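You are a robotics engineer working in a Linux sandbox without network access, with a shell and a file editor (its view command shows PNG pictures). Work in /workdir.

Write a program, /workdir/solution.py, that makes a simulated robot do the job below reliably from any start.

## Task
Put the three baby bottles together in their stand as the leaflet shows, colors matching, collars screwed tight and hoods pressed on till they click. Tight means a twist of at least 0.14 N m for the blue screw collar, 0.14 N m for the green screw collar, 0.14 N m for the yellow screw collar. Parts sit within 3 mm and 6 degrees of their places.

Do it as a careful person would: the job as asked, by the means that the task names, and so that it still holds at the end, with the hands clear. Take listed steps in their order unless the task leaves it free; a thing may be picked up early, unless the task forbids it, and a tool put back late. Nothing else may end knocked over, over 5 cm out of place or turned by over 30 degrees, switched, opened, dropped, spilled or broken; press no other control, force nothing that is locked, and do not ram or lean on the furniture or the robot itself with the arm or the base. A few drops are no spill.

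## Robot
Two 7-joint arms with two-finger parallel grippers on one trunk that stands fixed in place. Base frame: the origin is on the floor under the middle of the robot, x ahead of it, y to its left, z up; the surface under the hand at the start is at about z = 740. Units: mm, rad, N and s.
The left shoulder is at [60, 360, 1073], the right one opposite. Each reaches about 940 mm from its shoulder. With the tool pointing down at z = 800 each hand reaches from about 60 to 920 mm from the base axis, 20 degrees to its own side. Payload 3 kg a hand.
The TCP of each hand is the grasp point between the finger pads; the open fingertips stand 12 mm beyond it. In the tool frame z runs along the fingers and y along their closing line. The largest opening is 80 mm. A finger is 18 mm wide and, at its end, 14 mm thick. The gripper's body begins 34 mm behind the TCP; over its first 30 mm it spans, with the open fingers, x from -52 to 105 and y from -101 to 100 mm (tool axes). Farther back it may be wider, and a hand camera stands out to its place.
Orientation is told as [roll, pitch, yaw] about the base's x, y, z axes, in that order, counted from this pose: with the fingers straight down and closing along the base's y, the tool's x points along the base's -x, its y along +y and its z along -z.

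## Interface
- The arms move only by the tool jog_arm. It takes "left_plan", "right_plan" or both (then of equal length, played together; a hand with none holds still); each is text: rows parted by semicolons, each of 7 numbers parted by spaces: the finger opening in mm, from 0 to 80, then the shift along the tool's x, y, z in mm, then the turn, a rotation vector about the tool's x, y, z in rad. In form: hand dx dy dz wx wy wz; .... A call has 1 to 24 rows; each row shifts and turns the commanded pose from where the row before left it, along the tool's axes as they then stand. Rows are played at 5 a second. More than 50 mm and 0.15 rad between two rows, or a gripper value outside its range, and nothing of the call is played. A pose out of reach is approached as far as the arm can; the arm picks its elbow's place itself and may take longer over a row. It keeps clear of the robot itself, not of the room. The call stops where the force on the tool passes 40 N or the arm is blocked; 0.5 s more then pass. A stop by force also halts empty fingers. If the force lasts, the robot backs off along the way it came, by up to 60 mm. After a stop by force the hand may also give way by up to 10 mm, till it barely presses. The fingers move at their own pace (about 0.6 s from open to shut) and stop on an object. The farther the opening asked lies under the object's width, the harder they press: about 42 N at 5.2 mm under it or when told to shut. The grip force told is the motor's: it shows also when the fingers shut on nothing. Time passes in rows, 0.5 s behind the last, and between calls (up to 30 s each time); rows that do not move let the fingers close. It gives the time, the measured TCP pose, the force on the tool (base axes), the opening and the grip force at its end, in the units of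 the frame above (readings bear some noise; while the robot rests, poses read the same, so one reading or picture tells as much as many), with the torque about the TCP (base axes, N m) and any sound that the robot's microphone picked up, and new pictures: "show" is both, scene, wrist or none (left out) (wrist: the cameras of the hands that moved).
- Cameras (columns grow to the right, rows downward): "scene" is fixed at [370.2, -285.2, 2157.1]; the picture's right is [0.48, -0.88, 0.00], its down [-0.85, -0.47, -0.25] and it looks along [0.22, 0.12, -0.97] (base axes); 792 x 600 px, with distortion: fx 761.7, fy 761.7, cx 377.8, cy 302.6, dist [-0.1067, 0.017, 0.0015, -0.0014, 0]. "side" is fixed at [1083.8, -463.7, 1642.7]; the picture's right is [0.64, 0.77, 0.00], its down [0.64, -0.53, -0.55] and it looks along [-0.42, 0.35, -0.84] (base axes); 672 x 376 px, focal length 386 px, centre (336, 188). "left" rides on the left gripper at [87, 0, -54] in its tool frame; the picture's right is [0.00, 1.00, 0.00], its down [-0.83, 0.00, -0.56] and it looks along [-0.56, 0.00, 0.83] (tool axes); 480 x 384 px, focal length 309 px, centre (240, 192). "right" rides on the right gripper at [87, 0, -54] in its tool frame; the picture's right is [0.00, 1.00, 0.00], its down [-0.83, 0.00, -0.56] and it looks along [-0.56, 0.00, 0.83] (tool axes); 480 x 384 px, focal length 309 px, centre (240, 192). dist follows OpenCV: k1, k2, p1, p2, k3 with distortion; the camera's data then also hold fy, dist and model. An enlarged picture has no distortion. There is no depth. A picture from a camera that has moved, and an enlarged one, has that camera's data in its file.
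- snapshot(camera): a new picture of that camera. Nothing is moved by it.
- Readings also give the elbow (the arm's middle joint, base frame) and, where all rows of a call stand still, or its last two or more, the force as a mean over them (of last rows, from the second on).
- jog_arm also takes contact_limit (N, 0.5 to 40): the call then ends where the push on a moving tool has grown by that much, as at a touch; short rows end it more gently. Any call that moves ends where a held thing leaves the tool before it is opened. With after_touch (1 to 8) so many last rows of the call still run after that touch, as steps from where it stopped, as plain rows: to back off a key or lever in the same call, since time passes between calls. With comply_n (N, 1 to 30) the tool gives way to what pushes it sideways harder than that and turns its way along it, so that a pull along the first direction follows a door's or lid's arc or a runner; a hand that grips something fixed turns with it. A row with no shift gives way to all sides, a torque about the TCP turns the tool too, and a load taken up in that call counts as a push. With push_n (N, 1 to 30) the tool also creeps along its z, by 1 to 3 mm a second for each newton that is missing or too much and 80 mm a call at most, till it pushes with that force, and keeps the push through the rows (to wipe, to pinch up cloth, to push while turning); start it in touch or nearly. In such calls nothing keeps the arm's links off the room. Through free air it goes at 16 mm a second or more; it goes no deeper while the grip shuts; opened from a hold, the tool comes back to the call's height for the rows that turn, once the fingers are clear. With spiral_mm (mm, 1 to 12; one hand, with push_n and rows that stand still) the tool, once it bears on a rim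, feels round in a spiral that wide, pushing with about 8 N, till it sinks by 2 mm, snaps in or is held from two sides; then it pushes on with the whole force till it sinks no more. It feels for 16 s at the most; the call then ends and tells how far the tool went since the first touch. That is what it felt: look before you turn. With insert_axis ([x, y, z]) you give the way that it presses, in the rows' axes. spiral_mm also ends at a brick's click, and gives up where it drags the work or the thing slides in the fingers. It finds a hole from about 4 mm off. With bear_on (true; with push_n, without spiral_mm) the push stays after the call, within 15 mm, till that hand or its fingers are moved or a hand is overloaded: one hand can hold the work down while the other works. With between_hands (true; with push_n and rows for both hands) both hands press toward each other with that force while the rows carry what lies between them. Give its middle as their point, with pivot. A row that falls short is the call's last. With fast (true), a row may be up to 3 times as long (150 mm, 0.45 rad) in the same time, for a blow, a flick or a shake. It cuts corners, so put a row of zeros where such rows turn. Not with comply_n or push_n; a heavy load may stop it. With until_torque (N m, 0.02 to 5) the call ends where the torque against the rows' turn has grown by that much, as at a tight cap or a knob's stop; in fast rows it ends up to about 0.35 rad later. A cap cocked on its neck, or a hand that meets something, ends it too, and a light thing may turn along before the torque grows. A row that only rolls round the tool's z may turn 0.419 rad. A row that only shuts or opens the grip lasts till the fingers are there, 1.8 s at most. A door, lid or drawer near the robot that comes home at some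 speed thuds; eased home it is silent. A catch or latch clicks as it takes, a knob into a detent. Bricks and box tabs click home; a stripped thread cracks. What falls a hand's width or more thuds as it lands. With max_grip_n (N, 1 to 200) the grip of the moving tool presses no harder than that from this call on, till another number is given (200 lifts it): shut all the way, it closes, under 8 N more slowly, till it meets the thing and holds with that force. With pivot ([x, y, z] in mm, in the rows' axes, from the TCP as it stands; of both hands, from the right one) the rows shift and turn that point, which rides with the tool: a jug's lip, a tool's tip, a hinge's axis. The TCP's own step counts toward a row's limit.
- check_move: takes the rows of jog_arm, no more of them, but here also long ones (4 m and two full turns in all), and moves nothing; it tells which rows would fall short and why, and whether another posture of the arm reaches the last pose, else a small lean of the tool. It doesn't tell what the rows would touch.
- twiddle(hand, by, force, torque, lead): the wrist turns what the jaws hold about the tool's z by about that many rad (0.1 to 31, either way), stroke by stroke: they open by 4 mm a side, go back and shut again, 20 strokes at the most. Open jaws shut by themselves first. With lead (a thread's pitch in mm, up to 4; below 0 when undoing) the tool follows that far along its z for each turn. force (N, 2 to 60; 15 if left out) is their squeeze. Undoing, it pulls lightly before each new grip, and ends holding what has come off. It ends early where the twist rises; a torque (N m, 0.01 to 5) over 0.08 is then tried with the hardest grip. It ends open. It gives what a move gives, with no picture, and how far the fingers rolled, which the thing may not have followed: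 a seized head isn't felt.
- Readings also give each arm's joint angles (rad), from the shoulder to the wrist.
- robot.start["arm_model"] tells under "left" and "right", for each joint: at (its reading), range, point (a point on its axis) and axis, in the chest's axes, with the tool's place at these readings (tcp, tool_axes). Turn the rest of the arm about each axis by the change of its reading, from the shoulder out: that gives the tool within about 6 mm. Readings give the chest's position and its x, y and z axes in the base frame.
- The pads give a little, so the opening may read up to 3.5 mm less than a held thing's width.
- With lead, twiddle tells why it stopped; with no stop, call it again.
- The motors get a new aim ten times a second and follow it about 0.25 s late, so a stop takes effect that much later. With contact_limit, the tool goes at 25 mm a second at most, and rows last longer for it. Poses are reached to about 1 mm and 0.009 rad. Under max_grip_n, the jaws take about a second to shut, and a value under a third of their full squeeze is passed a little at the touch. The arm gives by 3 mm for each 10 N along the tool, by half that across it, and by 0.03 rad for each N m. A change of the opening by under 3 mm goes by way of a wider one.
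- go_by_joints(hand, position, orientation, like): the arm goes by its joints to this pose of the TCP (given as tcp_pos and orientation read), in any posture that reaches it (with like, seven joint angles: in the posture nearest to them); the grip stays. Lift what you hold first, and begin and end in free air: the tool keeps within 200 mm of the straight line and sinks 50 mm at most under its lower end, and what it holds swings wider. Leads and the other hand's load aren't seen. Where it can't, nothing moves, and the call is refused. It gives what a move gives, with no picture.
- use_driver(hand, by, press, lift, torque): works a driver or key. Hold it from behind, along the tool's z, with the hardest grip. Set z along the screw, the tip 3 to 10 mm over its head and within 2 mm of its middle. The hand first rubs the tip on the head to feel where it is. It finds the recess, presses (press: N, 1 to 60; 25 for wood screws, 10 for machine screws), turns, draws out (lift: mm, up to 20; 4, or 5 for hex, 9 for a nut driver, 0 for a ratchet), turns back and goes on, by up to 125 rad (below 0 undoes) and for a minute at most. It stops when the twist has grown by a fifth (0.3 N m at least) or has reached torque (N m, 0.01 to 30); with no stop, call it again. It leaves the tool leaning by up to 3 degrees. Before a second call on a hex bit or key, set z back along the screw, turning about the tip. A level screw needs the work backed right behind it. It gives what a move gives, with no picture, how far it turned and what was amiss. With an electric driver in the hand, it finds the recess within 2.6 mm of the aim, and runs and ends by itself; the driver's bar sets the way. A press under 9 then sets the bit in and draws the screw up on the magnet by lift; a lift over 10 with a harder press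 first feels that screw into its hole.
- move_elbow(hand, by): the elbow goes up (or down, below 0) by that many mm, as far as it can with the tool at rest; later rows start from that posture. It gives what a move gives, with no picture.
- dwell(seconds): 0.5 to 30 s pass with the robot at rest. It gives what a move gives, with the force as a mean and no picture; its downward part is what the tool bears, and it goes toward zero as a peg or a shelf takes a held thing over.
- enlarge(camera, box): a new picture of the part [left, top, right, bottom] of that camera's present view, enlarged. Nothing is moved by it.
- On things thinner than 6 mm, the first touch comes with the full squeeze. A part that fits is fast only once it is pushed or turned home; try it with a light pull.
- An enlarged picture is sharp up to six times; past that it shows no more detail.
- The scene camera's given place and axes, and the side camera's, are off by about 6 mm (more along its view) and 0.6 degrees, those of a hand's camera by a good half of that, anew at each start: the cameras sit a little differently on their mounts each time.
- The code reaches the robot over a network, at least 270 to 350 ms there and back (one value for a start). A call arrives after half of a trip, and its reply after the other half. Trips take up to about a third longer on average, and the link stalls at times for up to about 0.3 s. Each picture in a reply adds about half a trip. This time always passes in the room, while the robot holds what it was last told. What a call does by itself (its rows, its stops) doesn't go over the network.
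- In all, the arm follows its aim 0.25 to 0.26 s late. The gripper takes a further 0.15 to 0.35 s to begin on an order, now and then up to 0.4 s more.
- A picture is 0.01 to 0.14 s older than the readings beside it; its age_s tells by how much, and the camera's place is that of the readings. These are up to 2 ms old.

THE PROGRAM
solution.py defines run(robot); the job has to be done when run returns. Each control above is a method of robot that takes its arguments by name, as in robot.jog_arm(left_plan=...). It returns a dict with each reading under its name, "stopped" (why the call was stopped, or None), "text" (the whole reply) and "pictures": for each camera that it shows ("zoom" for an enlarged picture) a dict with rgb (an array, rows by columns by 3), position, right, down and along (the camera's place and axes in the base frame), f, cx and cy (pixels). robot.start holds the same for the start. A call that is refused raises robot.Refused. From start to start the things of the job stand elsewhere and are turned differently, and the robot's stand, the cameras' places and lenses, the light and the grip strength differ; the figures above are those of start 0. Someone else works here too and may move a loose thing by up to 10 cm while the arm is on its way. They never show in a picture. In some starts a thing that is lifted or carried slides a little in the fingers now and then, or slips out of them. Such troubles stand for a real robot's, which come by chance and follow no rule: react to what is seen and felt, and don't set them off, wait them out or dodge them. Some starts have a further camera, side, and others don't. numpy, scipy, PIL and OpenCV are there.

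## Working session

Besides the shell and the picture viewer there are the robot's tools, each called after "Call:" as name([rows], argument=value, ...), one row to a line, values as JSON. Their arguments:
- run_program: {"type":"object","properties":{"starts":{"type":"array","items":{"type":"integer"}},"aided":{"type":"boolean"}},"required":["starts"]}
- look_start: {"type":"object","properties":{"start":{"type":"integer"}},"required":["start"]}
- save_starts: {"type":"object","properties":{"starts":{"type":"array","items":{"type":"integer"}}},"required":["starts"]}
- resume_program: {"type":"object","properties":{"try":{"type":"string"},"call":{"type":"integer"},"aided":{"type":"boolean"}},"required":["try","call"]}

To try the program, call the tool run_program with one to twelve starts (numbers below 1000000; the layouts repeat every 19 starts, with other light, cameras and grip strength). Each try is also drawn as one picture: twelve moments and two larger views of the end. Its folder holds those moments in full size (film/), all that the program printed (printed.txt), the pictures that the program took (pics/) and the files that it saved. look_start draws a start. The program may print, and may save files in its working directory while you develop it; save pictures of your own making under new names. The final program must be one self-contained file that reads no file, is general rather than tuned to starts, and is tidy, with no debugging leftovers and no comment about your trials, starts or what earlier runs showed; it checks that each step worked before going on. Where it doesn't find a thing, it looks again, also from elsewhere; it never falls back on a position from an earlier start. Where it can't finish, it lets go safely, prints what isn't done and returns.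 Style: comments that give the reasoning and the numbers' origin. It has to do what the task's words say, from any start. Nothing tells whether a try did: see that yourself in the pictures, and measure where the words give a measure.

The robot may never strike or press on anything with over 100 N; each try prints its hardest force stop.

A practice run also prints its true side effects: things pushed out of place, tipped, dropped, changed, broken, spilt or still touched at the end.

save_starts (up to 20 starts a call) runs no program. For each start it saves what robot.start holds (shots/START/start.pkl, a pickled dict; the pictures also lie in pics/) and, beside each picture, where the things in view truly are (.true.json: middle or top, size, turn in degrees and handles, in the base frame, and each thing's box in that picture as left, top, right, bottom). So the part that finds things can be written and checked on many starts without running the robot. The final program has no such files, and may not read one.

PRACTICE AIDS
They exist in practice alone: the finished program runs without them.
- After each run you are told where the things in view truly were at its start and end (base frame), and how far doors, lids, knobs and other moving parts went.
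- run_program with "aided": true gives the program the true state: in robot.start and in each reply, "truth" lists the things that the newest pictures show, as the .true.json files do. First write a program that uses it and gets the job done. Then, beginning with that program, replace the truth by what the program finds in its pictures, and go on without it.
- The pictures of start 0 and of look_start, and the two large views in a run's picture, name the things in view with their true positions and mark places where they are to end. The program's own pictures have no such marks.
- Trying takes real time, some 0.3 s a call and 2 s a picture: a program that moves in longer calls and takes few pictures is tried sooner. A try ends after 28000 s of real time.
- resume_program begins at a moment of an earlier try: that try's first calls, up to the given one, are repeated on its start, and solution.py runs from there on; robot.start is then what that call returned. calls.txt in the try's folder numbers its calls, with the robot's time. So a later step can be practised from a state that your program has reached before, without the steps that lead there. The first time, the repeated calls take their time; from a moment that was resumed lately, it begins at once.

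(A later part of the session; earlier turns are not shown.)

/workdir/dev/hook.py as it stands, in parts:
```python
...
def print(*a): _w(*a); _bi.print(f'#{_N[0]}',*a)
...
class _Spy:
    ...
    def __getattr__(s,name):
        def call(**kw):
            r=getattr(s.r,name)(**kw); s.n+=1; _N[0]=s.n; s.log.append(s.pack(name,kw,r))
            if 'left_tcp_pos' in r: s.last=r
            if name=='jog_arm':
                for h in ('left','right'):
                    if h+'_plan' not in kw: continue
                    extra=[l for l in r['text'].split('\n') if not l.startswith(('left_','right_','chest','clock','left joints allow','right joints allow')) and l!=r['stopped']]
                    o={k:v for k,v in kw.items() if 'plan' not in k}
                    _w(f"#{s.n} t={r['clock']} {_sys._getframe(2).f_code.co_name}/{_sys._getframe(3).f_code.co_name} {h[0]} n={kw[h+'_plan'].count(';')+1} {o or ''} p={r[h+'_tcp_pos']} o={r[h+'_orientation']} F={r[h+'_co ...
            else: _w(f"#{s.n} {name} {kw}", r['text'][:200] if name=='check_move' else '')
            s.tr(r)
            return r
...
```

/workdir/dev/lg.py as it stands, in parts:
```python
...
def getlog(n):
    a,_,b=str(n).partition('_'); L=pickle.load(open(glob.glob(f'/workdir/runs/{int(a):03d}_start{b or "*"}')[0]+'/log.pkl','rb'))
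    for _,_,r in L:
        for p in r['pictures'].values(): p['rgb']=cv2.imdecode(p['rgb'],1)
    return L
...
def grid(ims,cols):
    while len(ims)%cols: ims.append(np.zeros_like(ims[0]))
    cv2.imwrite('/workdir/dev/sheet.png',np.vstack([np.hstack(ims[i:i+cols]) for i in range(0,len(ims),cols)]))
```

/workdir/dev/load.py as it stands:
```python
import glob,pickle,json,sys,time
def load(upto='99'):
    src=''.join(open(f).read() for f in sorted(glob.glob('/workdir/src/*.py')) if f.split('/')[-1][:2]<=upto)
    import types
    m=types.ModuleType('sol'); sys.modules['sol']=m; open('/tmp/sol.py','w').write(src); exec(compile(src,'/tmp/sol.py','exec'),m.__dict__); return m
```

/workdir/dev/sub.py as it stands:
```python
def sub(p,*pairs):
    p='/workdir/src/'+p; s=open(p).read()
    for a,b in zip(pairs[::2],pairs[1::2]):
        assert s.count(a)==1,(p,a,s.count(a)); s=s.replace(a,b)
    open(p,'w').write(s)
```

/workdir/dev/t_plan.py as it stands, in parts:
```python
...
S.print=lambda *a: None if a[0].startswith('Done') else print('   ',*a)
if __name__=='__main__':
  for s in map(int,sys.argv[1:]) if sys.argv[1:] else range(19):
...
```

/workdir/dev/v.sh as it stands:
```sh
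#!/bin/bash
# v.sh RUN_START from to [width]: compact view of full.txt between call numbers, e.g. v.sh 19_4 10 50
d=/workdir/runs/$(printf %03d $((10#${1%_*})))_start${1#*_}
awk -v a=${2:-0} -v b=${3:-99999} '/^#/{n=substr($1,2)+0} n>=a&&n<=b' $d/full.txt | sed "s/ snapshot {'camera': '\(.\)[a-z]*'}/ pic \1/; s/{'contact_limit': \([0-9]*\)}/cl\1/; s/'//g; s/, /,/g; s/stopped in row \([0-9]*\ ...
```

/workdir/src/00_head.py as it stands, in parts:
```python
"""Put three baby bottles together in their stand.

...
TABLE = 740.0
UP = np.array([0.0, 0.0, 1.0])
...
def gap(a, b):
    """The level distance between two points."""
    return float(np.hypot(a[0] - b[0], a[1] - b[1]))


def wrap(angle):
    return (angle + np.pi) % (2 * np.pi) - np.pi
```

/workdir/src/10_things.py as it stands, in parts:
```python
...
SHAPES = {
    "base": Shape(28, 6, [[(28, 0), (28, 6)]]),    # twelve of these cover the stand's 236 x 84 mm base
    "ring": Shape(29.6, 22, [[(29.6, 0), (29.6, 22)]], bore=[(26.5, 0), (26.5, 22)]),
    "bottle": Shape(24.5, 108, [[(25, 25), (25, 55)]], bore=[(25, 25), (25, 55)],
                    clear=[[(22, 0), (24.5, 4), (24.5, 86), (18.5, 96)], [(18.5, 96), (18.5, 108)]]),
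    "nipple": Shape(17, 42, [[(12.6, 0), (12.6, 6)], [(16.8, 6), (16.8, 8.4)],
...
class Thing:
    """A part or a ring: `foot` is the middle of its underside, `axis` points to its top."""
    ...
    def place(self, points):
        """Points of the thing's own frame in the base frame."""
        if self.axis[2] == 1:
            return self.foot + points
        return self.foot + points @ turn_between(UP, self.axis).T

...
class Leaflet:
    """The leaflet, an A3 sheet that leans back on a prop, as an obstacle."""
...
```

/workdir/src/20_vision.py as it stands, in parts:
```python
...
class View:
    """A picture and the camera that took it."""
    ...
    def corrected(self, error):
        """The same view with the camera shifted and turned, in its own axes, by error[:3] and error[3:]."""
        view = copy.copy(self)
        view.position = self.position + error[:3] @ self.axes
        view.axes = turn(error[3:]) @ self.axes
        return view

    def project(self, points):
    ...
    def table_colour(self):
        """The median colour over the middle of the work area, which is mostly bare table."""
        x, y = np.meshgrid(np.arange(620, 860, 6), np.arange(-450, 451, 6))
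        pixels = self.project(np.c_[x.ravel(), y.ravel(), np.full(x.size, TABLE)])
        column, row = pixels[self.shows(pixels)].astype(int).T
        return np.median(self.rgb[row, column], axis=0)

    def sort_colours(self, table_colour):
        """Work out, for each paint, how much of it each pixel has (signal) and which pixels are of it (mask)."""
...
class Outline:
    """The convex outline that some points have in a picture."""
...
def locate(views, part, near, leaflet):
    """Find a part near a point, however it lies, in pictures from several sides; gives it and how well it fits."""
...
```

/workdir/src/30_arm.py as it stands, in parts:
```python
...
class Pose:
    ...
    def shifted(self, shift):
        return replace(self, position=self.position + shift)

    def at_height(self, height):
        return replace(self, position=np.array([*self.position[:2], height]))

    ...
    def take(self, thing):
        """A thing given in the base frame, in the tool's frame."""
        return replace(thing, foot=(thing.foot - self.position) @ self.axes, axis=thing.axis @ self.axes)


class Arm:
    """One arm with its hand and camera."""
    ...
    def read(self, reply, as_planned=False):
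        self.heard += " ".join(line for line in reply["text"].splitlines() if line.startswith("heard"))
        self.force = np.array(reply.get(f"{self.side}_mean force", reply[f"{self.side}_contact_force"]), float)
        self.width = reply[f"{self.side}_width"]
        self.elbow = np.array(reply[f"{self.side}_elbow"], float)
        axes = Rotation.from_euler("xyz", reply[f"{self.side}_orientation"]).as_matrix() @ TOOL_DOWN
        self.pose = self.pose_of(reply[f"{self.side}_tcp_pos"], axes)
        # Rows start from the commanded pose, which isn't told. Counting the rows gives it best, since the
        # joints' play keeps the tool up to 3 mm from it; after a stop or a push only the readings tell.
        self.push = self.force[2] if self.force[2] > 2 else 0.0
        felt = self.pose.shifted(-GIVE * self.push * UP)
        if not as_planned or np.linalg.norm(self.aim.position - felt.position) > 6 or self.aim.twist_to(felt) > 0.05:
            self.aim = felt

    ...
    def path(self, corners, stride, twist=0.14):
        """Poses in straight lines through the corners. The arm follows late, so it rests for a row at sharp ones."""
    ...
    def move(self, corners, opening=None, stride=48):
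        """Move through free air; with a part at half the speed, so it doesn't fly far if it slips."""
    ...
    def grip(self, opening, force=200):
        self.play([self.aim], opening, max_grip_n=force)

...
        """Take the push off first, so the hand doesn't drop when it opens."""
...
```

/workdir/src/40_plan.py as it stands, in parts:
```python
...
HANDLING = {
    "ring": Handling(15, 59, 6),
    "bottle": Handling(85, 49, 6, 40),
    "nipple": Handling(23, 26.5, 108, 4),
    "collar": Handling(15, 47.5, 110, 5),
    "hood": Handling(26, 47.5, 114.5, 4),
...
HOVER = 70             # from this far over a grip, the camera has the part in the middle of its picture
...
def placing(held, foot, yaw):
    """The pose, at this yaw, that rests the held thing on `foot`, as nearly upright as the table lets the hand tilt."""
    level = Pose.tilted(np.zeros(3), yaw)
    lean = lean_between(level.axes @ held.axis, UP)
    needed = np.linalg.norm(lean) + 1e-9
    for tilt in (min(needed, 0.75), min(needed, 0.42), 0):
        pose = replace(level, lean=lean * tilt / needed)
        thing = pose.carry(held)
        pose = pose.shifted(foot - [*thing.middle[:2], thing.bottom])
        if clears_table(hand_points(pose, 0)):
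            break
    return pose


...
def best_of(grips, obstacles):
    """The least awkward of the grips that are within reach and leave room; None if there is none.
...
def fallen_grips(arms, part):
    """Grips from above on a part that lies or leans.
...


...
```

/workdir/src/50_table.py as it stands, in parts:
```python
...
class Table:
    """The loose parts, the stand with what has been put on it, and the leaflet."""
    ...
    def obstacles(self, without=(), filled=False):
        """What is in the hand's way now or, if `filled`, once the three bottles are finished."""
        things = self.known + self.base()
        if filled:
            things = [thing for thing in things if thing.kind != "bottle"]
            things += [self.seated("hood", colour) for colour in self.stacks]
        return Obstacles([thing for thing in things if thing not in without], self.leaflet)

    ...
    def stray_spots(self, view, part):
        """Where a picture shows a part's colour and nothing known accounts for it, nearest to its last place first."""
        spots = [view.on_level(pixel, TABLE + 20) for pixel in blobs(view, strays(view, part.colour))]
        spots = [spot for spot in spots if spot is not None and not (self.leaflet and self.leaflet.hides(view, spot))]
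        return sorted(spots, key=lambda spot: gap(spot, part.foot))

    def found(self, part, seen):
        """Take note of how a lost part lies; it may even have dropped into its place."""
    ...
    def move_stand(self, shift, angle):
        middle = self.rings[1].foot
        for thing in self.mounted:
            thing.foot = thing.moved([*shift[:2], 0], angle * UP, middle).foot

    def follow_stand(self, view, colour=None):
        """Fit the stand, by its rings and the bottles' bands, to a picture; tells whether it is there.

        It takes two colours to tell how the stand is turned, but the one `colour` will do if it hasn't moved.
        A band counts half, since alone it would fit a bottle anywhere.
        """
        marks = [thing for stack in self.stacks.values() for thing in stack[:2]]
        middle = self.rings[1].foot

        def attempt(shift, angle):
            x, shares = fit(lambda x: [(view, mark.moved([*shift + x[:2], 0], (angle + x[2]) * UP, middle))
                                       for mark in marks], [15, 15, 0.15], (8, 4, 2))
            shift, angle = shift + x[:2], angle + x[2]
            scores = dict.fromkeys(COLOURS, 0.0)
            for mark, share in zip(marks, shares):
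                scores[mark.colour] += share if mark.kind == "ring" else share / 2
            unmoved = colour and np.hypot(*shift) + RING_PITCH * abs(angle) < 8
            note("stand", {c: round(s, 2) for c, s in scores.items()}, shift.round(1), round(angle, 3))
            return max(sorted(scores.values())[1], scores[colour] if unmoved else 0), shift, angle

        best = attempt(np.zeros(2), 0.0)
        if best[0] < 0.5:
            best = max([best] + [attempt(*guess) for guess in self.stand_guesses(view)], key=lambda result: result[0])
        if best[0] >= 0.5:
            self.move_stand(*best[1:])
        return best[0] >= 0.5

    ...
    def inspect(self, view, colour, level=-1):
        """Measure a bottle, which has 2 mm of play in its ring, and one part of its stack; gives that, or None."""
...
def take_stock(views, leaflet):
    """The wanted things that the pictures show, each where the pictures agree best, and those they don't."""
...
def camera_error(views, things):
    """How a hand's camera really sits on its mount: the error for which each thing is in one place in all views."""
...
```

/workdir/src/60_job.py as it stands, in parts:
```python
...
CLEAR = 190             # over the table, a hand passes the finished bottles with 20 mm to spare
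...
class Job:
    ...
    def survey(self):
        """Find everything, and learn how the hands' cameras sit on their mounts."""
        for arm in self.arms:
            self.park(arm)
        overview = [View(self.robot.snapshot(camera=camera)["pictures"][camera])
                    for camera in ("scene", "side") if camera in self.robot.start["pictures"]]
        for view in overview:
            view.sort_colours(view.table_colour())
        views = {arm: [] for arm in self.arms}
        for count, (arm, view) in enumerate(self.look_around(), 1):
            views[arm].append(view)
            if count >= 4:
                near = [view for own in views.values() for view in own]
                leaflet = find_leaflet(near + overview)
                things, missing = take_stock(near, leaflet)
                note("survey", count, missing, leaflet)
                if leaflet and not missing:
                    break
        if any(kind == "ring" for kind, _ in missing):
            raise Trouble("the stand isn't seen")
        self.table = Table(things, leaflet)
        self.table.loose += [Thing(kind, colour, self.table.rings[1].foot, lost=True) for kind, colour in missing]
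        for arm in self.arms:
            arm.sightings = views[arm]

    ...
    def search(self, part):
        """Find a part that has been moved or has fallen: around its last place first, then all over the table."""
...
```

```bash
        for _ in range(2):
            parts = self.parts_for(kind, colour)
            if not parts or not workers:
                break
            grips = {part: best_of(upright_grips(workers, part), self.table.obstacles([part])) for part in parts}
            part = min(parts, key=lambda part: gap(part.foot, workers[0].shoulder) / 500
                       + (grips[part].cost if grips[part] else 1000))
            if grips[part]:
                self.pick(grips[part], part)
                return grips[part].arm
            self.set_aside(part, workers)
        raise Trouble(f"the {kind} for the {colour} bottle can't be reached")

    def mount(self, kind, colour):
        """Put a part in its ring or on its bottle."""
        stack = self.table.stacks[colour]
        arm = self.fetch(kind, colour)
        entry = max(thing.top for thing in stack) - TABLE - HANDLING[kind].seat
        grip, view = self.over_stack(
            colour, lambda: resting_grips(arm, arm.held, self.table.seated(kind, colour).foot), entry + 30)
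        if not self.check_grip(arm, view):
            raise Trouble(f"the {arm.held} isn't seen in the fingers")
        if kind != "bottle" and not self.table.inspect(view, colour, 1):
            raise Trouble(f"the {colour} bottle isn't seen in its ring")
        part, arm.heard = self.table.seated(kind, colour), ""
        short = self.lower(arm, part.foot, grip.pose.yaw, entry, 6)
        note("short", round(short, 1), arm.force)
        if 3.5 < short < entry + 3 and not arm.clicked:
            # It stands on the rim of what it should slip into or over.
            arm.play([arm.aim] * 3, push_n=6, spiral_mm=3)
            short = arm.pose.carry(arm.held).foot[2] - part.foot[2]
            note("spiral", round(short, 1), arm.force)
        if not -4 < short < 3.5 and not arm.clicked:
            raise Trouble(f"the {part} came to rest {short:.0f} mm over its place")
        stack.append(part)
        self.unchecked.add(colour)
        arm.held = None
        if kind == "hood":
            self.press(arm, part)
        self.let_go(arm)

    def survey_stack(self, colour, rise):
        """Hover over a stack with an empty hand; gives the arm, and the uppermost part as seen or None."""
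        stack = self.table.stacks[colour]
        arm = self.nearest(stack[0].foot, self.workers(stack[0]))
        if gap(self.other(arm).pose.position, stack[0].foot) < 15:
            arm = self.other(arm)
        _, view = self.over_stack(colour, lambda: upright_grips([arm], stack[-1]), rise)
        return arm, self.table.inspect(view, colour)

    def check(self, colour):
        """See that the uppermost part of a stack sits within the 3 mm and 6 degrees asked for."""
        stack = self.table.stacks[colour]
        _, seen = self.survey_stack(colour, HOVER)
        part = stack[-1]
        if not seen or abs(seen.foot[2] - part.foot[2]) > 2.5 or seen.tilt > 0.09:
            if part not in self.caught:
                self.table.loose.append(replace(stack.pop(), lost=True))
            raise Trouble(f"the {part} isn't seen to sit in its place")
        self.unchecked.remove(colour)

    def press(self, arm, hood):
        """Press a hood home, and harder as long as it hasn't been heard to snap on."""
        for push in (8, 16, 28):
            arm.play([arm.aim] * 5, push_n=push)
            note("press", push, arm.force, arm.heard)
            if arm.clicked:
                self.caught.add(hood)
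                self.fast.add(hood)
                return

    def press_again(self, colour):
        """If a hood neither clicks nor stands high after the hardest push, it had snapped on unheard."""
        hood = self.table.stacks[colour][-1]
        arm, _ = self.survey_stack(colour, HOVER)
        self.close_on(arm, grip_pose(hood, arm.aim.yaw), hood, 200, 0.7)
        arm.heard = ""
        self.press(arm, hood)
        self.caught.add(hood)
        self.let_go(arm)
        _, seen = self.survey_stack(colour, HOVER)
        if not arm.clicked and not (seen and seen.foot[2] - hood.foot[2] < 2):
            raise Trouble(f"the {hood} doesn't click")
        self.fast.add(hood)

    def screw(self, colour):
        """Turn a collar down, stroke by stroke, and tighten it.

        The bottle is loose in its ring, so only friction under it keeps it from turning along:
        about 0.012 N m for each newton that the hand pushes down. 10 N do while the thread runs
        free; tightening takes 28 N, and the bottle then slips before the thread could strip.
        """
        collar, tight = self.table.stacks[colour][-1], False
        for stroke in range(12):
            arm, seen = self.survey_stack(colour, 31)
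            if not seen:
                raise Trouble(f"the {collar} isn't seen on its bottle")
            collar.foot[2] = seen.foot[2]
            # Its height is seen to about 0.5 mm, and three long strokes bring it down.
            still_to_go = collar.foot[2] - TABLE - SCREWED_DOWN
            if tight and still_to_go < 2:
                self.fast.add(collar)
                return
            free_run = still_to_go > 1.3 and stroke < 5
            angle, push, twist = (4.0, 10, 0.3) if free_run else (1.6, 28, 0.08)
            # 18 mm over its foot, the palm stays 6 mm over the nipples' tips.
            pose = Pose.tilted(collar.at(18), arm.bearing(collar.foot) - 0.3 * arm.sign + angle / 2)
            looking = arm.aim.yaw
            arm.roll(pose.yaw)
            self.close_on(arm, pose, collar, 200, 0.7)
            self.caught.add(collar)
            arm.play([arm.aim] * 4, push_n=push)
            # Should the bottle keep slipping first, twice the torque's noise has to do as a margin.
            stopped = arm.play(arm.path([replace(arm.aim, yaw=arm.aim.yaw - angle)], 1, twist),
                               push_n=push, until_torque=TIGHT if stroke < 8 else 0.19)
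            tight = not free_run and "torque" in (stopped or "")
            self.let_go(arm, 28)
            arm.roll(looking)
        raise Trouble(f"the {collar} doesn't get tight")

    # ---- all of it

    def chores(self):
        """What is to do as things stand, most urgent first: a description, a method and its arguments."""
        if not self.table:
            yield "find the stand and the parts", self.survey
            return
        if any(arm.held for arm in self.arms):
            yield from ((f"put down the {arm.held}", self.put_down, arm) for arm in self.arms if arm.held)
            return
        for arm in reversed(self.arms):
            if not arm.camera_error.any():
                yield f"calibrate the {arm.side} camera", self.calibrate, arm
        yield from ((f"find the {part}", self.search, part) for part in self.table.loose if part.lost)
        yield from ((f"stand up the {part}", self.stand_up, part)
                    for part in self.table.loose if not part.lost and not part.stands)
        if not self.stand_in_reach():
            yield "draw the stand within reach", self.draw_stand_near
        stacks = self.table.stacks
        yield from ((f"check the {colour} bottle", self.check, colour)
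                    for colour in stacks if colour in self.unchecked and len(stacks[colour]) > 1)
        if any(len(stack) == 1 for stack in stacks.values()):
            yield from ((f"bring out the {part}", self.set_aside, part, self.takers(part))
                        for part in self.table.standing if part.kind != "bottle" and self.hemmed_in(part))
        for (level, kind), (colour, stack) in itertools.product(enumerate(ORDER, 1), stacks.items()):
            if len(stack) == level and self.parts_for(kind, colour) and (kind != "hood" or stack[-1] in self.fast):
                yield f"put the {colour} bottle's {kind} in place", self.mount, kind, colour
            elif len(stack) == level + 1 and kind == "collar" and stack[-1] not in self.fast:
                yield f"screw the {colour} collar tight", self.screw, colour
            elif len(stack) == level + 1 and kind == "hood" and stack[-1] not in self.fast:
                yield f"press the {colour} hood on", self.press_again, colour

    def recover(self):
        """After a trouble: see what the hands still hold, and bring them up into free air."""
        self.unchecked = set(COLOURS)
        for arm in self.arms:
            if arm.held:
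                # Fingers that have lost a part take a moment to shut.
                arm.read(self.robot.dwell(seconds=1))
                if arm.width < EMPTY:
                    self.table.loose.append(replace(arm.pose.carry(arm.held), lost=True))
                    arm.held = None
            with contextlib.suppress(Trouble):
                if not arm.held:
                    arm.release()
                if arm.pose.position[2] < TABLE + CLEAR:
                    arm.move([arm.aim.shifted(min(HOVER, TABLE + CLEAR - arm.pose.position[2]) * UP)], stride=18)

    def work(self):
        failures = collections.Counter()
        # The job takes some 35 chores; the limit only ends one that keeps being undone.
        for _ in range(250):
            name, method, *arguments = next((chore for chore in self.chores() if failures[chore[0]] < PATIENCE),
                                            (None, None))
            if not name:
                break
            note("CHORE", name)
            try:
                method(*arguments)
            except Trouble as trouble:
                print(f"While trying to {name}: {trouble}.")
                failures[name] += 1
                self.recover()

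    def finish(self):
        """Take the hands away, and tell what is not done."""
        for arm in self.arms:
            with contextlib.suppress(Trouble):
                if arm.held:
                    arm.feel(arm.aim.at_height(TABLE))
                    self.let_go(arm)
                self.park(arm)
        undone = [name for name, *_ in self.chores()]
        for colour, stack in self.table.stacks.items() if self.table else ():
            undone += [f"put the {colour} bottle's {kind} in place" for kind in ORDER[len(stack) - 1:]]
        print("Not done: " + "; ".join(dict.fromkeys(undone)) + "." if undone else "All three bottles are put together.")


def run(robot):
    job = Job(robot)
    try:
        job.work()
    finally:
        job.finish()
EOF
python3 - <<'EOF'
import sys; sys.path.insert(0,'/workdir/dev')
from sub import sub
sub('00_head.py','import copy\n','import collections\nimport contextlib\nimport copy\n')
sub('10_things.py','''return self.axis[2] == 1 and self.foot[2] == TABLE''','''return self.axis[2] == 1 and self.foot[2] == TABLE and not self.lost''')
sub('30_arm.py','''        self.table_colour = None
        self.held = None    # the thing between the fingers, in the tool's frame
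''','''        self.table_colour = None
        self.sightings = []    # its first pictures of the table
        self.held = None       # the thing between the fingers, in the tool's frame
''',
'''    def look(self):
''','''    @property
    def clicked(self):
        return "snap" in self.heard or "click" in self.heard

    def look(self):
''',
'''    def descend(self, offset, goal, clear, exact):
        """Bring the tool's point `offset` down to `goal`; tells whether something was touched on the way.

        The joints' play stays on one side as long as the arm keeps going down, so the aim
        is corrected in steps on the way, to be within `exact` mm at `clear` mm over the goal.
        """
        def miss(height):
            return goal + height * UP - self.pose.position - self.pose.axes @ offset

        for step, height in enumerate((clear + 14, clear + 8, clear + 3)):
            if step > 0 and np.linalg.norm(miss(height)[:2]) < exact:
''','''    def approach(self, offset, goal, clear, exact, side=UP):
        """Bring the tool's point `offset` to `goal` from one side; tells whether something was touched on the way.

        The joints' play stays where it is as long as the arm keeps going one way, so the aim
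        is corrected in steps, to be within `exact` mm of the line at `clear` mm before the goal.
        """
        def miss(height):
            return goal + height * side - self.pose.position - self.pose.axes @ offset

        for step, height in enumerate((clear + 14, clear + 8, clear + 3)):
            if step > 0 and np.linalg.norm(np.cross(miss(height), side)) < exact:
''',
'''    def release(self, opening):
        """Take the push off first, so the hand doesn't drop when it opens."""
        self.held = None
        if self.push:
            self.play([self.aim.shifted(GIVE * (self.push - 1) * UP)] * 2)
        self.grip(opening)
''','''    def release(self):
        """Take the push off first, so the hand doesn't drop when it opens."""
        self.held = None
        if self.push:
            self.play([self.aim.shifted(GIVE * (self.push - 1) * UP)] * 2)
        if self.opening == 0:
            self.grip(self.width + SPARE_OPENING)
''',
'''EMPTY = 4      # mm; fingers shut farther than this hold nothing, as no part is thinner than 10 mm
''','''EMPTY = 4      # mm; fingers shut farther than this hold nothing, as no part is thinner than 10 mm
SPARE_OPENING = 14    # mm; 7 to each side of a part
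''')
sub('40_plan.py','''SPARE_OPENING = 14    # 7 mm a side
''','',
'''            for tilt in TILTS[::1 if cost else 99] + (() if cost else (0.15, -0.15, 0.3, -0.3)):
''','''            for tilt in TILTS if cost else TILTS[:5]:
''',
'''def route(arm, goal, obstacles):''','''def centred(held, square):
    """A thing in the tool's frame once the pads have pushed it into their middle and, if `square`, straight."""
    axis = unit(held.axis * [1, 0, 1]) if square else held.axis
    height = -held.foot @ held.axis
    return replace(held, foot=held.at(height) * [1, 0, 1] - height * axis, axis=axis)


def second_grip(held):
    """At what height and yaw a second hand can take a held part from its top; None if it can't or needn't."""
    height = HANDLING[held.kind].height
    if held.axis[2] > 0.74:
        # Upside down in the first hand, it is taken from the opposite side with the fingers crossed.
        return height, 0.0
    # Else the fingers close side by side, the second pair's tips 3 mm short of the first pair.
    height = max(height, ((FINGER - held.foot) @ held.axis).max() + 15)
    across = held.axis[2] > -0.22 and held.axis[0] < 0    # and the first hand's camera is out of the way
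    return (height, np.pi / 2) if across and height < held.shape.height - 6 else None


def route(arm, goal, obstacles):''')
EOF
cat > dev/build.sh <<'EOF'
#!/bin/bash
# build.sh        -> dev build with spy ; build.sh final -> plain
cd /workdir; cat src/*.py > solution.py
if [ "$1" != final ]; then cat dev/hook.py "$@" >> solution.py; else sed -i '/^ *note(.*)$/d' solution.py; fi
python3 -m py_compile solution.py && wc -l solution.py
EOF
dev/build.sh; python3 -m pyflakes solution.py 2>&1 | head
```

```text
0
1986 solution.py
python3.13: No module named pyflakes
```

```bash
cd /workdir; python3 - <<'EOF'
import sys; sys.path.insert(0,'/workdir/dev')
from sub import sub
sub('60_job.py','''                if not arm.held:
                    arm.release()
                if arm.pose.position[2] < TABLE + CLEAR:
                    arm.move([arm.aim.shifted(min(HOVER, TABLE + CLEAR - arm.pose.position[2]) * UP)], stride=18)
''','''                if not arm.held:
                    arm.release()
                    arm.move([arm.aim.at_height(max(arm.aim.position[2], TABLE + CLEAR))], stride=18)
''','and bring them up into free air','and bring empty ones up into free air')
sub('40_plan.py','''    """The pose, at this yaw, that rests the held thing on `foot`, as nearly upright as the table lets the hand tilt."""
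''','''    """The pose, at this yaw, that rests the held thing on `foot`.

    The hand leans to make it upright, or as far as the table allows if it will tip onto its foot from there.
    """
''','''    for tilt in (min(needed, 0.75), min(needed, 0.42), 0):
''','''    tipping = 0.95 * np.arctan(2 * held.shape.radius / held.shape.height)
    for tilt in [min(needed, most) for most in (0.75, 0.42) if needed - most < tipping] + [0]:
''')
EOF
cat > dev/t_vis.py <<'EOF'
# offline: follow_stand / inspect on logged pictures, with the true places
from lg import *
S=load()
def cam_err(run):
    return None
def world(L,upto):
    W={}
    for n,(name,kw,r) in enumerate(L[:upto+1]):
        T=r.get('truth') or []
        nips=[t for t in T if 'nipple' in t['name']]
        for t in T:
            if 'nipple' not in t['name']: W[t['name']]=t
        old=W.setdefault('nips',[])
        if len(nips)==3: W['nips']=nips
        else:
            for t in nips:
                if len(old)<3 and all(np.linalg.norm(np.subtract(t['centre'],o['centre']))>5 for o in old): old.append(t); continue
                d=[np.linalg.norm(np.subtract(t['centre'],o['centre'])) if not any(o is x for x in nips) else 1e9 for o in old]; old[int(np.argmin(d))]=t
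    return W
def parts(W):
    P=[]
    for n,t in list(W.items())+[('bottle nipple',t) for t in W['nips']]:
        if n=='nips' or 'stand' in n or 'leaflet' in n: continue
        kind='bottle' if 'baby bottle' in n else n.split()[-1]
        P.append(S.Thing(kind,'amber' if kind=='nipple' else n.split()[0],np.array(t['centre'],float)-S.SHAPES[kind].height/2*S.UP))
    return P
if __name__=='__main__':
  for run in sys.argv[1:]:
    L=getlog(run); last=L[0][2]; tc={}; V={'left':[],'right':[]}; err={}
    pics=[n for n,(name,kw,r) in enumerate(L) if name=='snapshot' and kw['camera'] in V]
    def view(n):
        c=L[n][1]['camera']; v=S.View(L[n][2]['pictures'][c]); tc.setdefault(c,v.table_colour()); v.sort_colours(tc[c]); return c,v
    k=next(i for i,n in enumerate(pics) if any('max_grip_n' in L[m][1] for m in range(n)))-1
    for n in pics[:k]: c,v=view(n); V[c].append(v)
    things,missing=S.take_stock(V['left']+V['right'],None)
    for c in V: err[c]=S.camera_error(V[c],things)
    rings0=[t for t in things if t.kind=='ring']; st0=world(L,pics[k])['baby bottle stand']
    for n in pics[k:]:
        c,v=view(n); v=v.corrected(err[c]); W=world(L,n); st=W['baby bottle stand']
        r=next(L[m][2] for m in range(n,0,-1) if 'left_tcp_pos' in L[m][2]); tcp=np.array(r[c+'_tcp_pos'])
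        P=parts(W); T=S.Table(rings0+P,None)
        T.move_stand(np.subtract(st['centre'],st0['centre']),S.wrap(2*np.radians(st['yaw']-st0['yaw']))/2)
        ring=min(T.rings,key=lambda g:S.gap(g.foot,tcp))
        if S.gap(ring.foot,tcp)>12: continue
        for col,stack in T.stacks.items():
            for kind in S.ORDER:
                for p in T.loose:
                    if p.kind==kind and S.gap(p.foot,stack[0].foot)<6 and -8<p.foot[2]-740-S.HANDLING[kind].seat<3: stack.append(p); T.loose.remove(p); break
        held=[p for p in T.loose if S.gap(p.foot,tcp)<15]
        v.known=T.known; out=[]
        S.note=lambda *a: out.append(' '.join(map(str,a)))
        ok=T.follow_stand(v,ring.colour); stack=T.stacks[ring.colour]
        seen=len(stack)>1 and T.inspect(v,ring.colour,1 if held else -1)
        print(run,n,ring.colour,len(stack),'held' if held else '',ok,bool(seen),' | '.join(out).replace('np.float64','').replace("'",''))
EOF
cd dev; (python3 t_vis.py 19_3 19_5 > /tmp/a.txt 2>&1 &) ; python3 t_vis.py 19_7 19_4 > /tmp/b.txt 2>&1; sleep 5; cut -c1-230 /tmp/a.txt | head -75
```

```text
19_3 37 blue 1 held True False stand {blue: (0.82), green: (0.94), yellow: (0.85)} [0.9 0.3] 0.007
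19_3 44 blue 2  True True stand {blue: (0.92), green: (0.92), yellow: (0.87)} [1.7 0.1] 0.008 | inspect blue bottle [ 0.97 -0.34  0.    0.    0.    0.    0.  ] [0.77] 1.5
Traceback (most recent call last):
  File "/workdir/dev/t_vis.py", line 41, in <module>
    P=parts(W); T=S.Table(rings0+P,None)
  File "/workdir/dev/t_vis.py", line 25, in parts
    P.append(S.Thing(kind,'amber' if kind=='nipple' else n.split()[0],np.array(t['centre'],float)-S.SHAPES[kind].height/2*S.UP))
                                                                                                  ~~~~~~~~^^^^^^
KeyError: 'brush'
```

```bash
cd /workdir/dev; python3 - <<'EOF'
from lg import *
from t_vis import world
for run in ('19_3','19_5','19_0'):
    L=getlog(run); W=world(L,len(L))
    print(run,[(n,t['centre'],t['size']) for n,t in W.items() if n!='nips' and not any(c in n for c in ('blue','green','yellow'))])
EOF
grep -l brush /workdir/shots/*/pics/*.true.json | head -30; cat /tmp/b.txt | cut -c1-200 | head
```

```text
19_3 [('baby bottle stand', [711.0, -41.0, 754.0], [236.0, 84.0, 28.0]), ('leaflet', [938.0, -76.0, 873.0], [420.0, 193.0, 265.0]), ('bottle brush', [1120.0, -480.0, 772.0], [328.0, 58.0, 65.0])]
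19_5 [('baby bottle stand', [794.0, -137.0, 754.0], [236.0, 84.0, 28.0]), ('leaflet', [985.0, -120.0, 873.0], [420.0, 193.0, 265.0])]
19_0 [('baby bottle stand', [781.0, 37.0, 754.0], [236.0, 84.0, 28.0]), ('leaflet', [1033.0, 8.0, 873.0], [420.0, 193.0, 265.0]), ('bottle brush', [1170.0, -480.0, 772.0], [328.0, 58.0, 65.0])]
19_7 54 yellow 1 held True False stand {blue: (0.99), green: (0.93), yellow: (0.52)} [-0.4  2.5] 0.015
19_7 58 yellow 1 held True False stand {blue: (0.98), green: (0.93), yellow: (0.54)} [-0.4  2.2] 0.017
19_7 62 yellow 1 held True False stand {blue: (0.98), green: (0.91), yellow: (0.57)} [-0.4  2.2] 0.016
19_7 66 yellow 1 held True False stand {blue: (0.98), green: (0.9), yellow: (0.55)} [-0.1  2.5] 0.018
19_7 70 yellow 1 held True False stand {blue: (0.99), green: (0.93), yellow: (0.56)} [-0.4  2.5] 0.017
19_7 74 yellow 1 held True False stand {blue: (0.98), green: (0.92), yellow: (0.58)} [-0.3  2.4] 0.017
19_7 78 yellow 1 held True False stand {blue: (0.98), green: (0.93), yellow: (0.52)} [-0.3  2.3] 0.016
19_7 82 yellow 1 held True False stand {blue: (0.99), green: (0.93), yellow: (0.55)} [-0.3  2.4] 0.016
19_7 86 yellow 1 held True False stand {blue: (0.98), green: (0.93), yellow: (0.55)} [-0.4  2.3] 0.016
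19_7 90 yellow 1 held True False stand {blue: (0.99), green: (0.89), yellow: (0.54)} [-0.3  2.4] 0.016
```

```bash
cd /workdir/dev; sed -i "s/or 'leaflet' in n: continue/or 'leaflet' in n or 'brush' in n: continue/" t_vis.py; sed -i "s/ok,bool(seen),' | '.join(out)/ok,bool(seen),re.sub(' +',' ',' | '.join(out))/; s/^from lg import \*/from lg import *; import re/" t_vis.py; (python3 t_vis.py 19_3 19_5 > /tmp/a.txt 2>&1 &) ; python3 t_vis.py 19_4 19_0 19_2 19_6 19_1 > /tmp/b.txt 2>&1; sleep 5; sed 's/stand {blue: (//; s/), green: (/ /; s/), yellow: (/ /; s/)}//' /tmp/a.txt | cut -c1-170 | head -60; grep -c . /tmp/b.txt; grep -v -e "True True" -e " 1 held True" /tmp/b.txt | cut -c1-250
```

```text
19_3 37 blue 1 held True False 0.82 0.94 0.85 [0.9 0.3] 0.007
19_3 44 blue 2  True True 0.92 0.92 0.87 [1.7 0.1] 0.008 | inspect blue bottle [ 0.97 -0.34 0. 0. 0. 0. 0. ] [0.77] 1.5
19_3 69 green 1 held True False 0.95 0.84 0.75 [1.2 0.1] 0.009
19_3 76 green 2  True True 0.96 1.0 0.87 [1.6 0. ] 0.008 | inspect green bottle [-0.45 1.32 0. 0. 0. 0. 0. ] [0.77] 0.5
19_3 85 yellow 1 held True False 1.04 1.07 0.75 [ 1.5 -0.1] 0.008
19_3 93 yellow 2  True True 1.04 1.04 0.89 [ 1.4 -0.1] 0.007 | inspect yellow bottle [-0.53 1.1 0. 0. 0. 0. 0. ] [0.72] 1.2
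19_3 103 blue 2 held True True 0.99 1.01 0.15 [1.2 0.4] 0.005 | inspect blue bottle [0.95 0.2 0. 0. 0. 0. 0. ] [0.77] 0.9
19_3 111 blue 3  True True 1.15 0.91 0.0 [1.2 0.4] 0.002 | inspect nipple [ 0.6 0.14 -0.21 -0.14 -0.63 -0. 0. ] [0.79 0.97] 0.6
19_3 122 green 2 held True True 0.89 1.17 1.06 [1.7 0. ] 0.007 | inspect green bottle [-0.16 -0.2 0. 0. 0. 0. 0. ] [0.78] 1.4
19_3 130 green 3  True True 0.93 1.12 0.93 [1.6 0.1] 0.008 | inspect nipple [-0.32 -0.76 -0.13 0.26 -0.68 0.01 0.01] [0.77 1. ] 0.9
19_3 141 yellow 2 held True True 1.12 1.21 0.86 [1.4 0.1] 0.005 | inspect yellow bottle [-0.22 0.63 0. 0. 0. 0. 0. ] [0.73] 1.6
19_3 149 yellow 3  True True 1.08 1.25 0.75 [ 1.2 -0.1] 0.007 | inspect nipple [-0.55 0.72 -0.22 -0.12 -0.46 -0. 0.01] [0.71 1. ] 1.2
19_3 158 blue 3 held True True 0.93 1.02 0.0 [ 1.4 -0.1] 0.006 | inspect blue bottle [0.82 0.35 0. 0. 0. 0. 0. ] [0.79] 0.9
19_3 167 blue 4  True True 1.12 0.96 0.0 [1.3 0.3] 0.004 | inspect blue collar [ 0.18 0.32 -0.23 -0.16 -0.25 0.02 -0.03] [0.79 1. ] 1.2
19_3 170 blue 4  True True 0.95 1.16 0.99 [ 2.1 -0.2] 0.007 | inspect blue collar [-0.4 -1.19 -0.28 0.15 0.19 -0.02 -0.01] [0.76 1. ] 1.2
19_3 183 blue 4  True True 0.8 1.03 0.97 [ 1.2 -0.9] 0.002 | inspect blue collar [ 0.2 0.03 -0.26 0.15 0.31 -0.02 -0.01] [0.8 1. ] 0.8
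19_3 195 blue 4  True True 0.73 0.89 0.96 [ 1.4 -0.9] 0.0 | inspect blue collar [-0.48 -0.45 -0.23 0.15 0.43 -0.02 -0.01] [0.79 1. ] 0.5
19_3 209 blue 4  True True 0.98 0.97 0.9 [ 1.3 -0.5] 0.006 | inspect blue collar [ 0.05 -0.05 -0.22 0.18 0.73 -0.03 -0.02] [0.78 1. ] 0.9
19_3 245 green 3 held True True 1.0 0.88 1.11 [ 1.7 -0. ] 0.004 | inspect green bottle [-0. -0.95 0. 0. 0. 0. 0. ] [0.79] 1.0
19_3 253 green 4  True True 1.05 0.87 1.06 [ 1.4 -0. ] 0.004 | inspect green collar [-0.6 -1.07 -0.13 0.16 -0.27 -0.01 -0.02] [0.74 1. ] 0.2
19_3 256 green 4  True True 1.06 1.11 1.03 [1.3 0.3] 0.002 | inspect green collar [-0.02 0.13 -0.25 -0.23 -0.05 0.02 -0.03] [0.81 1. ] 1.4
19_3 268 green 4  True True 1.01 1.12 0.97 [1.4 0.4] 0.003 | inspect green collar [ 0.22 -0. -0.25 -0.29 0.17 0.02 -0.02] [0.79 1. ] 1.4
19_3 282 green 4  True True 0.95 0.8 1.04 [0.7 0.2] 0.007 | inspect green collar [ 0.69 1.04 -0.28 -0.32 0.4 0.02 -0.02] [0.78 1. ] 1.8
19_3 295 green 4  True True 1.0 1.16 1.02 [0.9 0.4] 0.007 | inspect green collar [ 0.55 0.03 -0.26 -0.27 0.33 0.02 -0.02] [0.81 1. ] 1.7
19_3 314 yellow 3 held True True 1.01 1.09 0.8 [1.1 0.2] 0.005 | inspect yellow bottle [-0.07 0.27 0. 0. 0. 0. 0. ] [0.65] 1.0
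19_3 322 yellow 4  True True 1.0 1.05 0.77 [1. 0.6] 0.004 | inspect yellow collar [-0.11 0.17 -0.18 -0.17 -0.39 0.01 -0.02] [0.66 1. ] 0.9
19_3 324 yellow 4  True True 0.88 1.03 0.92 [1.1 0.5] 0.005 | inspect yellow collar [-0.12 0.17 -0.29 -0.26 0.05 0.01 -0.02] [0.73 0.99] 0.9
19_3 337 yellow 4  True True 0.99 1.05 1.02 [1.3 0.5] 0.005 | inspect yellow collar [-0.27 0.65 -0.27 -0.27 0.32 0.02 -0.03] [0.76 1. ] 2.1
19_3 350 yellow 4  True True 0.87 1.1 0.65 [1.2 0.6] 0.01 | inspect yellow collar [-0.21 0.81 -0.29 -0.24 0.4 0.02 -0.03] [0.75 1. ] 0.9
19_3 365 yellow 4  True True 1.01 1.07 0.9 [1. 0.] 0.007 | inspect yellow collar [-0.32 0.88 -0.33 -0.24 0.45 0.01 -0.02] [0.77 1. ] 1.7
19_3 387 blue 4 held True True 0.74 1.08 1.01 [ 1.7 -0.5] 0.006 | inspect blue bottle [-0.17 -0.25 0. 0. 0. 0. 0. ] [0.8] 0.5
19_3 397 blue 5  True True 0.7 1.02 0.85 [ 1.6 -0.7] 0.0 | inspect blue hood [-0.27 -0.25 -0.17 -0.04 0.77 -0.02 -0.02] [0.81 0.69] 0.7
19_3 408 green 4 held True True 1.18 1.06 0.69 [1.6 0.5] 0.008 | inspect green bottle [0.18 0.3 0. 0. 0. 0. 0. ] [0.76] 1.0
19_3 417 green 5  True True 1.13 1.09 0.61 [1.4 0.4] 0.009 | inspect green hood [ 0.22 0.45 -0.02 -0.06 -0.04 0.02 -0.01] [0.81 0.55] 1.1
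19_3 446 yellow 4 held True True 1.11 1.1 0.75 [1.4 0.2] 0.008 | inspect yellow bottle [-0.89 0.33 0. 0. 0. 0. 0. ] [0.73] 1.4
19_3 455 yellow 5  True True 1.03 1.1 0.64 [1.4 0.2] 0.009 | inspect yellow hood [-1.25 0.36 -0.05 0. 0.02 0. -0.01] [0.7 0.46] 1.2
19_5 31 green 1  True False 0.6 0.84 0.69 [ 1. -2.2] -0.016
19_5 39 green 1  True False 0.65 0.84 0.66 [ 0.8 -2.3] -0.011
19_5 66 blue 1 held True False 0.79 0.86 0.86 [-0.3 -2.3] -0.011
19_5 72 blue 2  True True 0.97 0.89 0.88 [-0.4 -2.3] -0.01 | inspect blue bottle [0.99 2.01 0. 0. 0. 0. 0. ] [0.79] 1.3
19_5 81 green 1 held True False 0.89 0.73 0.74 [ 0.2 -2.5] -0.011
19_5 89 green 2  True True 0.87 0.73 0.72 [ 0.1 -2.6] -0.013 | inspect green bottle [0.08 2.83 0. 0. 0. 0. 0. ] [0.79] 1.2
19_5 98 yellow 1 held True False 0.0 1.03 0.54 [ 0.4 -2.2] -0.01
19_5 102 yellow 1 held True False 0.0 0.99 0.54 [ 0.5 -2.3] -0.009
19_5 106 yellow 1 held True False 0.0 0.95 0.56 [ 0.3 -2.3] -0.01
19_5 110 yellow 1 held True False 0.0 1.09 0.53 [ 0.4 -2.5] -0.011
19_5 114 yellow 1 held True False 0.0 0.93 0.56 [ 0.4 -2.5] -0.01
19_5 118 yellow 1 held True False 0.0 0.94 0.55 [ 0.5 -2.3] -0.008
19_5 122 yellow 1 held True False 0.0 0.92 0.56 [ 0.7 -2.3] -0.008
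19_5 126 yellow 1 held True False 0.0 1.0 0.54 [ 0.3 -2.5] -0.01
19_5 130 yellow 1 held True False 0.0 1.01 0.53 [ 0.4 -2.4] -0.011
19_5 134 yellow 1 held True False 0.0 1.05 0.54 [ 0.4 -2.4] -0.011
19_5 138 yellow 1 held True False 0.0 0.9 0.55 [ 0.6 -2.3] -0.008
19_5 142 yellow 1 held True False 0.0 0.92 0.52 [ 0.4 -2.4] -0.01
116
numpy/_core/fromnumeric.py:3860: RuntimeWarning: Mean of empty slice.
  return _methods._mean(a, axis=axis, dtype=dtype,
numpy/_core/_methods.py:136: RuntimeWarning: invalid value encountered in divide
  ret = um.true_divide(
19_0 47 green 1  True False stand {blue: (0.9), green: (0.92), yellow: (0.81)} [1. 1.7] -0.059
19_0 54 green 1  True False stand {blue: (0.91), green: (0.93), yellow: (0.8)} [1. 1.] -0.051
```

```bash
cd /workdir/dev; sed -i 's/best\[0\] < 0.5:/best[0] < 0.45:/; s/best\[0\] >= 0.5/best[0] >= 0.45/' ../src/50_table.py; cat /tmp/a.txt /tmp/b.txt | grep -o "inspect.*" | awk '{print $2,$3}' | sort | uniq -c | head -0; cat /tmp/a.txt /tmp/b.txt | grep -E "inspect [a-z]* (hood|collar)|inspect nipple" | sed 's/stand.*| inspect//' | awk '{print}' | python3 -c "
import sys,re,numpy as np,collections
D=collections.defaultdict(list)
for l in sys.stdin:
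    k=re.search(r'(hood|collar|nipple)',l).group(1); g=re.findall(r'\[([^\]]*)\]',l); x=np.array(g[0].split(),float); s=np.array(g[1].split(),float); D[k].append([x[4],np.hypot(x[5],x[6]),s[0],s[1],float(l.split()[-1])])
for k,v in D.items(): v=np.array(v); print(k,len(v),v.min(0).round(2),v.max(0).round(2))
"; cat > t_loc.py <<'EOF'
from lg import *
import t_vis, warnings
S=t_vis.S
L=getlog('19_1')
W=t_vis.world(L,99); print(W['blue baby bottle'], W['baby bottle stand'])
for n,(name,kw,r) in enumerate(L[:105]):
    if name=='snapshot' and n>55:
        p=r['pictures'][kw['camera']]; print(n,kw['camera'],np.round(p['position']), [t['name'] for t in r.get('truth',[]) if 'blue baby' in t['name']])
EOF
python3 t_loc.py; ./v.sh 19_2 0 45 120 | grep -c pic
```

```text
nipple 11 [-1.9   0.    0.64  0.93  0.6 ] [0.73 0.01 0.79 1.   2.4 ]
collar 42 [-2.34  0.01  0.62  0.83  0.2 ] [0.8  0.04 0.82 1.   2.9 ]
hood 7 [-1.29  0.01  0.7   0.4   0.7 ] [0.77 0.04 0.81 0.78 2.6 ]
{'name': 'blue baby bottle', 'centre': [742.0, -17.0, 781.0], 'size': [49.0, 49.0, 108.0], 'yaw': 63.0, 'tilt': 120, 'foot_top_z': [728.0, 834.0]} {'name': 'baby bottle stand', 'centre': [698.0, -123.0, 754.0], 'size': [236.0, 84.0, 28.0], 'yaw': -89.0, 'tilt': 0, 'foot_top_z': [740.0, 768.0]}
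59 right [ 511. -148.  878.] ['blue baby bottle']
63 scene [ 507. -211. 1808.] ['blue baby bottle']
65 right [ 494.  -50. 1053.] ['blue baby bottle']
68 left [ 456.  418. 1082.] ['blue baby bottle']
71 right [ 452. -420. 1084.] ['blue baby bottle']
74 left [ 454.  130. 1082.] ['blue baby bottle']
77 right [ 452. -129. 1083.] ['blue baby bottle']
80 left [ 516.  594. 1082.] ['blue baby bottle']
82 left [ 689.  481. 1081.] ['blue baby bottle']
84 left [ 670.   18. 1080.] ['blue baby bottle']
86 left [ 394.  269. 1082.] ['blue baby bottle']
88 left [ 671.  141. 1081.] ['blue baby bottle']
91 right [ 518. -595. 1083.] ['blue baby bottle']
93 right [ 688. -482. 1084.] ['blue baby bottle']
95 right [ 669.  -19. 1085.] ['blue baby bottle']
97 right [ 394. -270. 1084.] ['blue baby bottle']
99 right [ 668. -140. 1084.] ['blue baby bottle']
101 right [ 732. -199.  948.] ['blue baby bottle']
19
```

```bash
cd /workdir/dev; cat > t_loc.py <<'EOF'
from lg import *
import t_vis, warnings
S=t_vis.S; S.note=lambda *a:None
L=getlog('19_1')
tc={}
def view(n):
    c=L[n][1]['camera']; v=S.View(L[n][2]['pictures'][c]); tc.setdefault(c,v.table_colour()); v.sort_colours(tc[c]); return v
pics=[n for n,(name,kw,r) in enumerate(L) if name=='snapshot' and kw['camera'] in ('left','right')]
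V=[view(n) for n in pics[:10]]
things,missing=S.take_stock(V,None); T=S.Table(things,S.Leaflet(np.array([928,-168,740.]),0.))
W=t_vis.world(L,99); P=t_vis.parts(W)
T.loose=P
part=[p for p in P if str(p)=='blue bottle'][0]; part.lost=True
views=[view(n) for n in (65,84,99)]
for v in views:
    v.known=T.known; print(T.follow_stand(v), [s.round() for s in T.stray_spots(v,part)])
t0=time.time(); seen,score=S.locate(views,part,np.array([742,-17,760.]),T.leaflet); print(seen.middle,seen.axis,np.degrees(seen.tilt),score,time.time()-t0)
ims=[]
for v in views:
    im=np.ascontiguousarray(np.uint8(np.clip(v.rgb[...,::-1]*1.2,0,255)))
    for piece in seen.shape.clear+seen.shape.pieces:
        cv2.polylines(im,[np.int32(S.Outline(piece,v.project(seen.place(piece))).pixels)],True,(0,0,255),1)
    ims.append(im)
grid(ims,3)
T.found(part,seen)
st=pickle.load(open('/workdir/shots/1/start.pkl','rb'))
class F: start=st
arms=[S.Arm(F,'left'),S.Arm(F,'right')]
t0=time.time(); g=S.best_of(S.fallen_grips(arms,part),T.obstacles([part])); print(g.arm.side,g.pose,g.cost,g.tilt,g.square,time.time()-t0); h=S.centred(g.pose.take(part),g.square); print(h.foot,h.axis,S.second_grip(h))
EOF
python3 t_loc.py
```

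```text
True [array([767.,  -4., 760.])]
False []
True [array([754.,  -7., 760.])]
[729.32 -29.59 780.71] [-0.79 -0.45  0.42] 65.15461363713045 0.14868029741037006 2.7118983268737793
left Pose(position=array([704.89, -43.53, 797.63]), yaw=np.float64(-2.6229737469741092), lean=array([-0.,  0.,  0.])) 3.095764945423633 0.0 True 0.1246953010559082
[77.13 -0.   39.61] [-0.91  0.   -0.42] None
```

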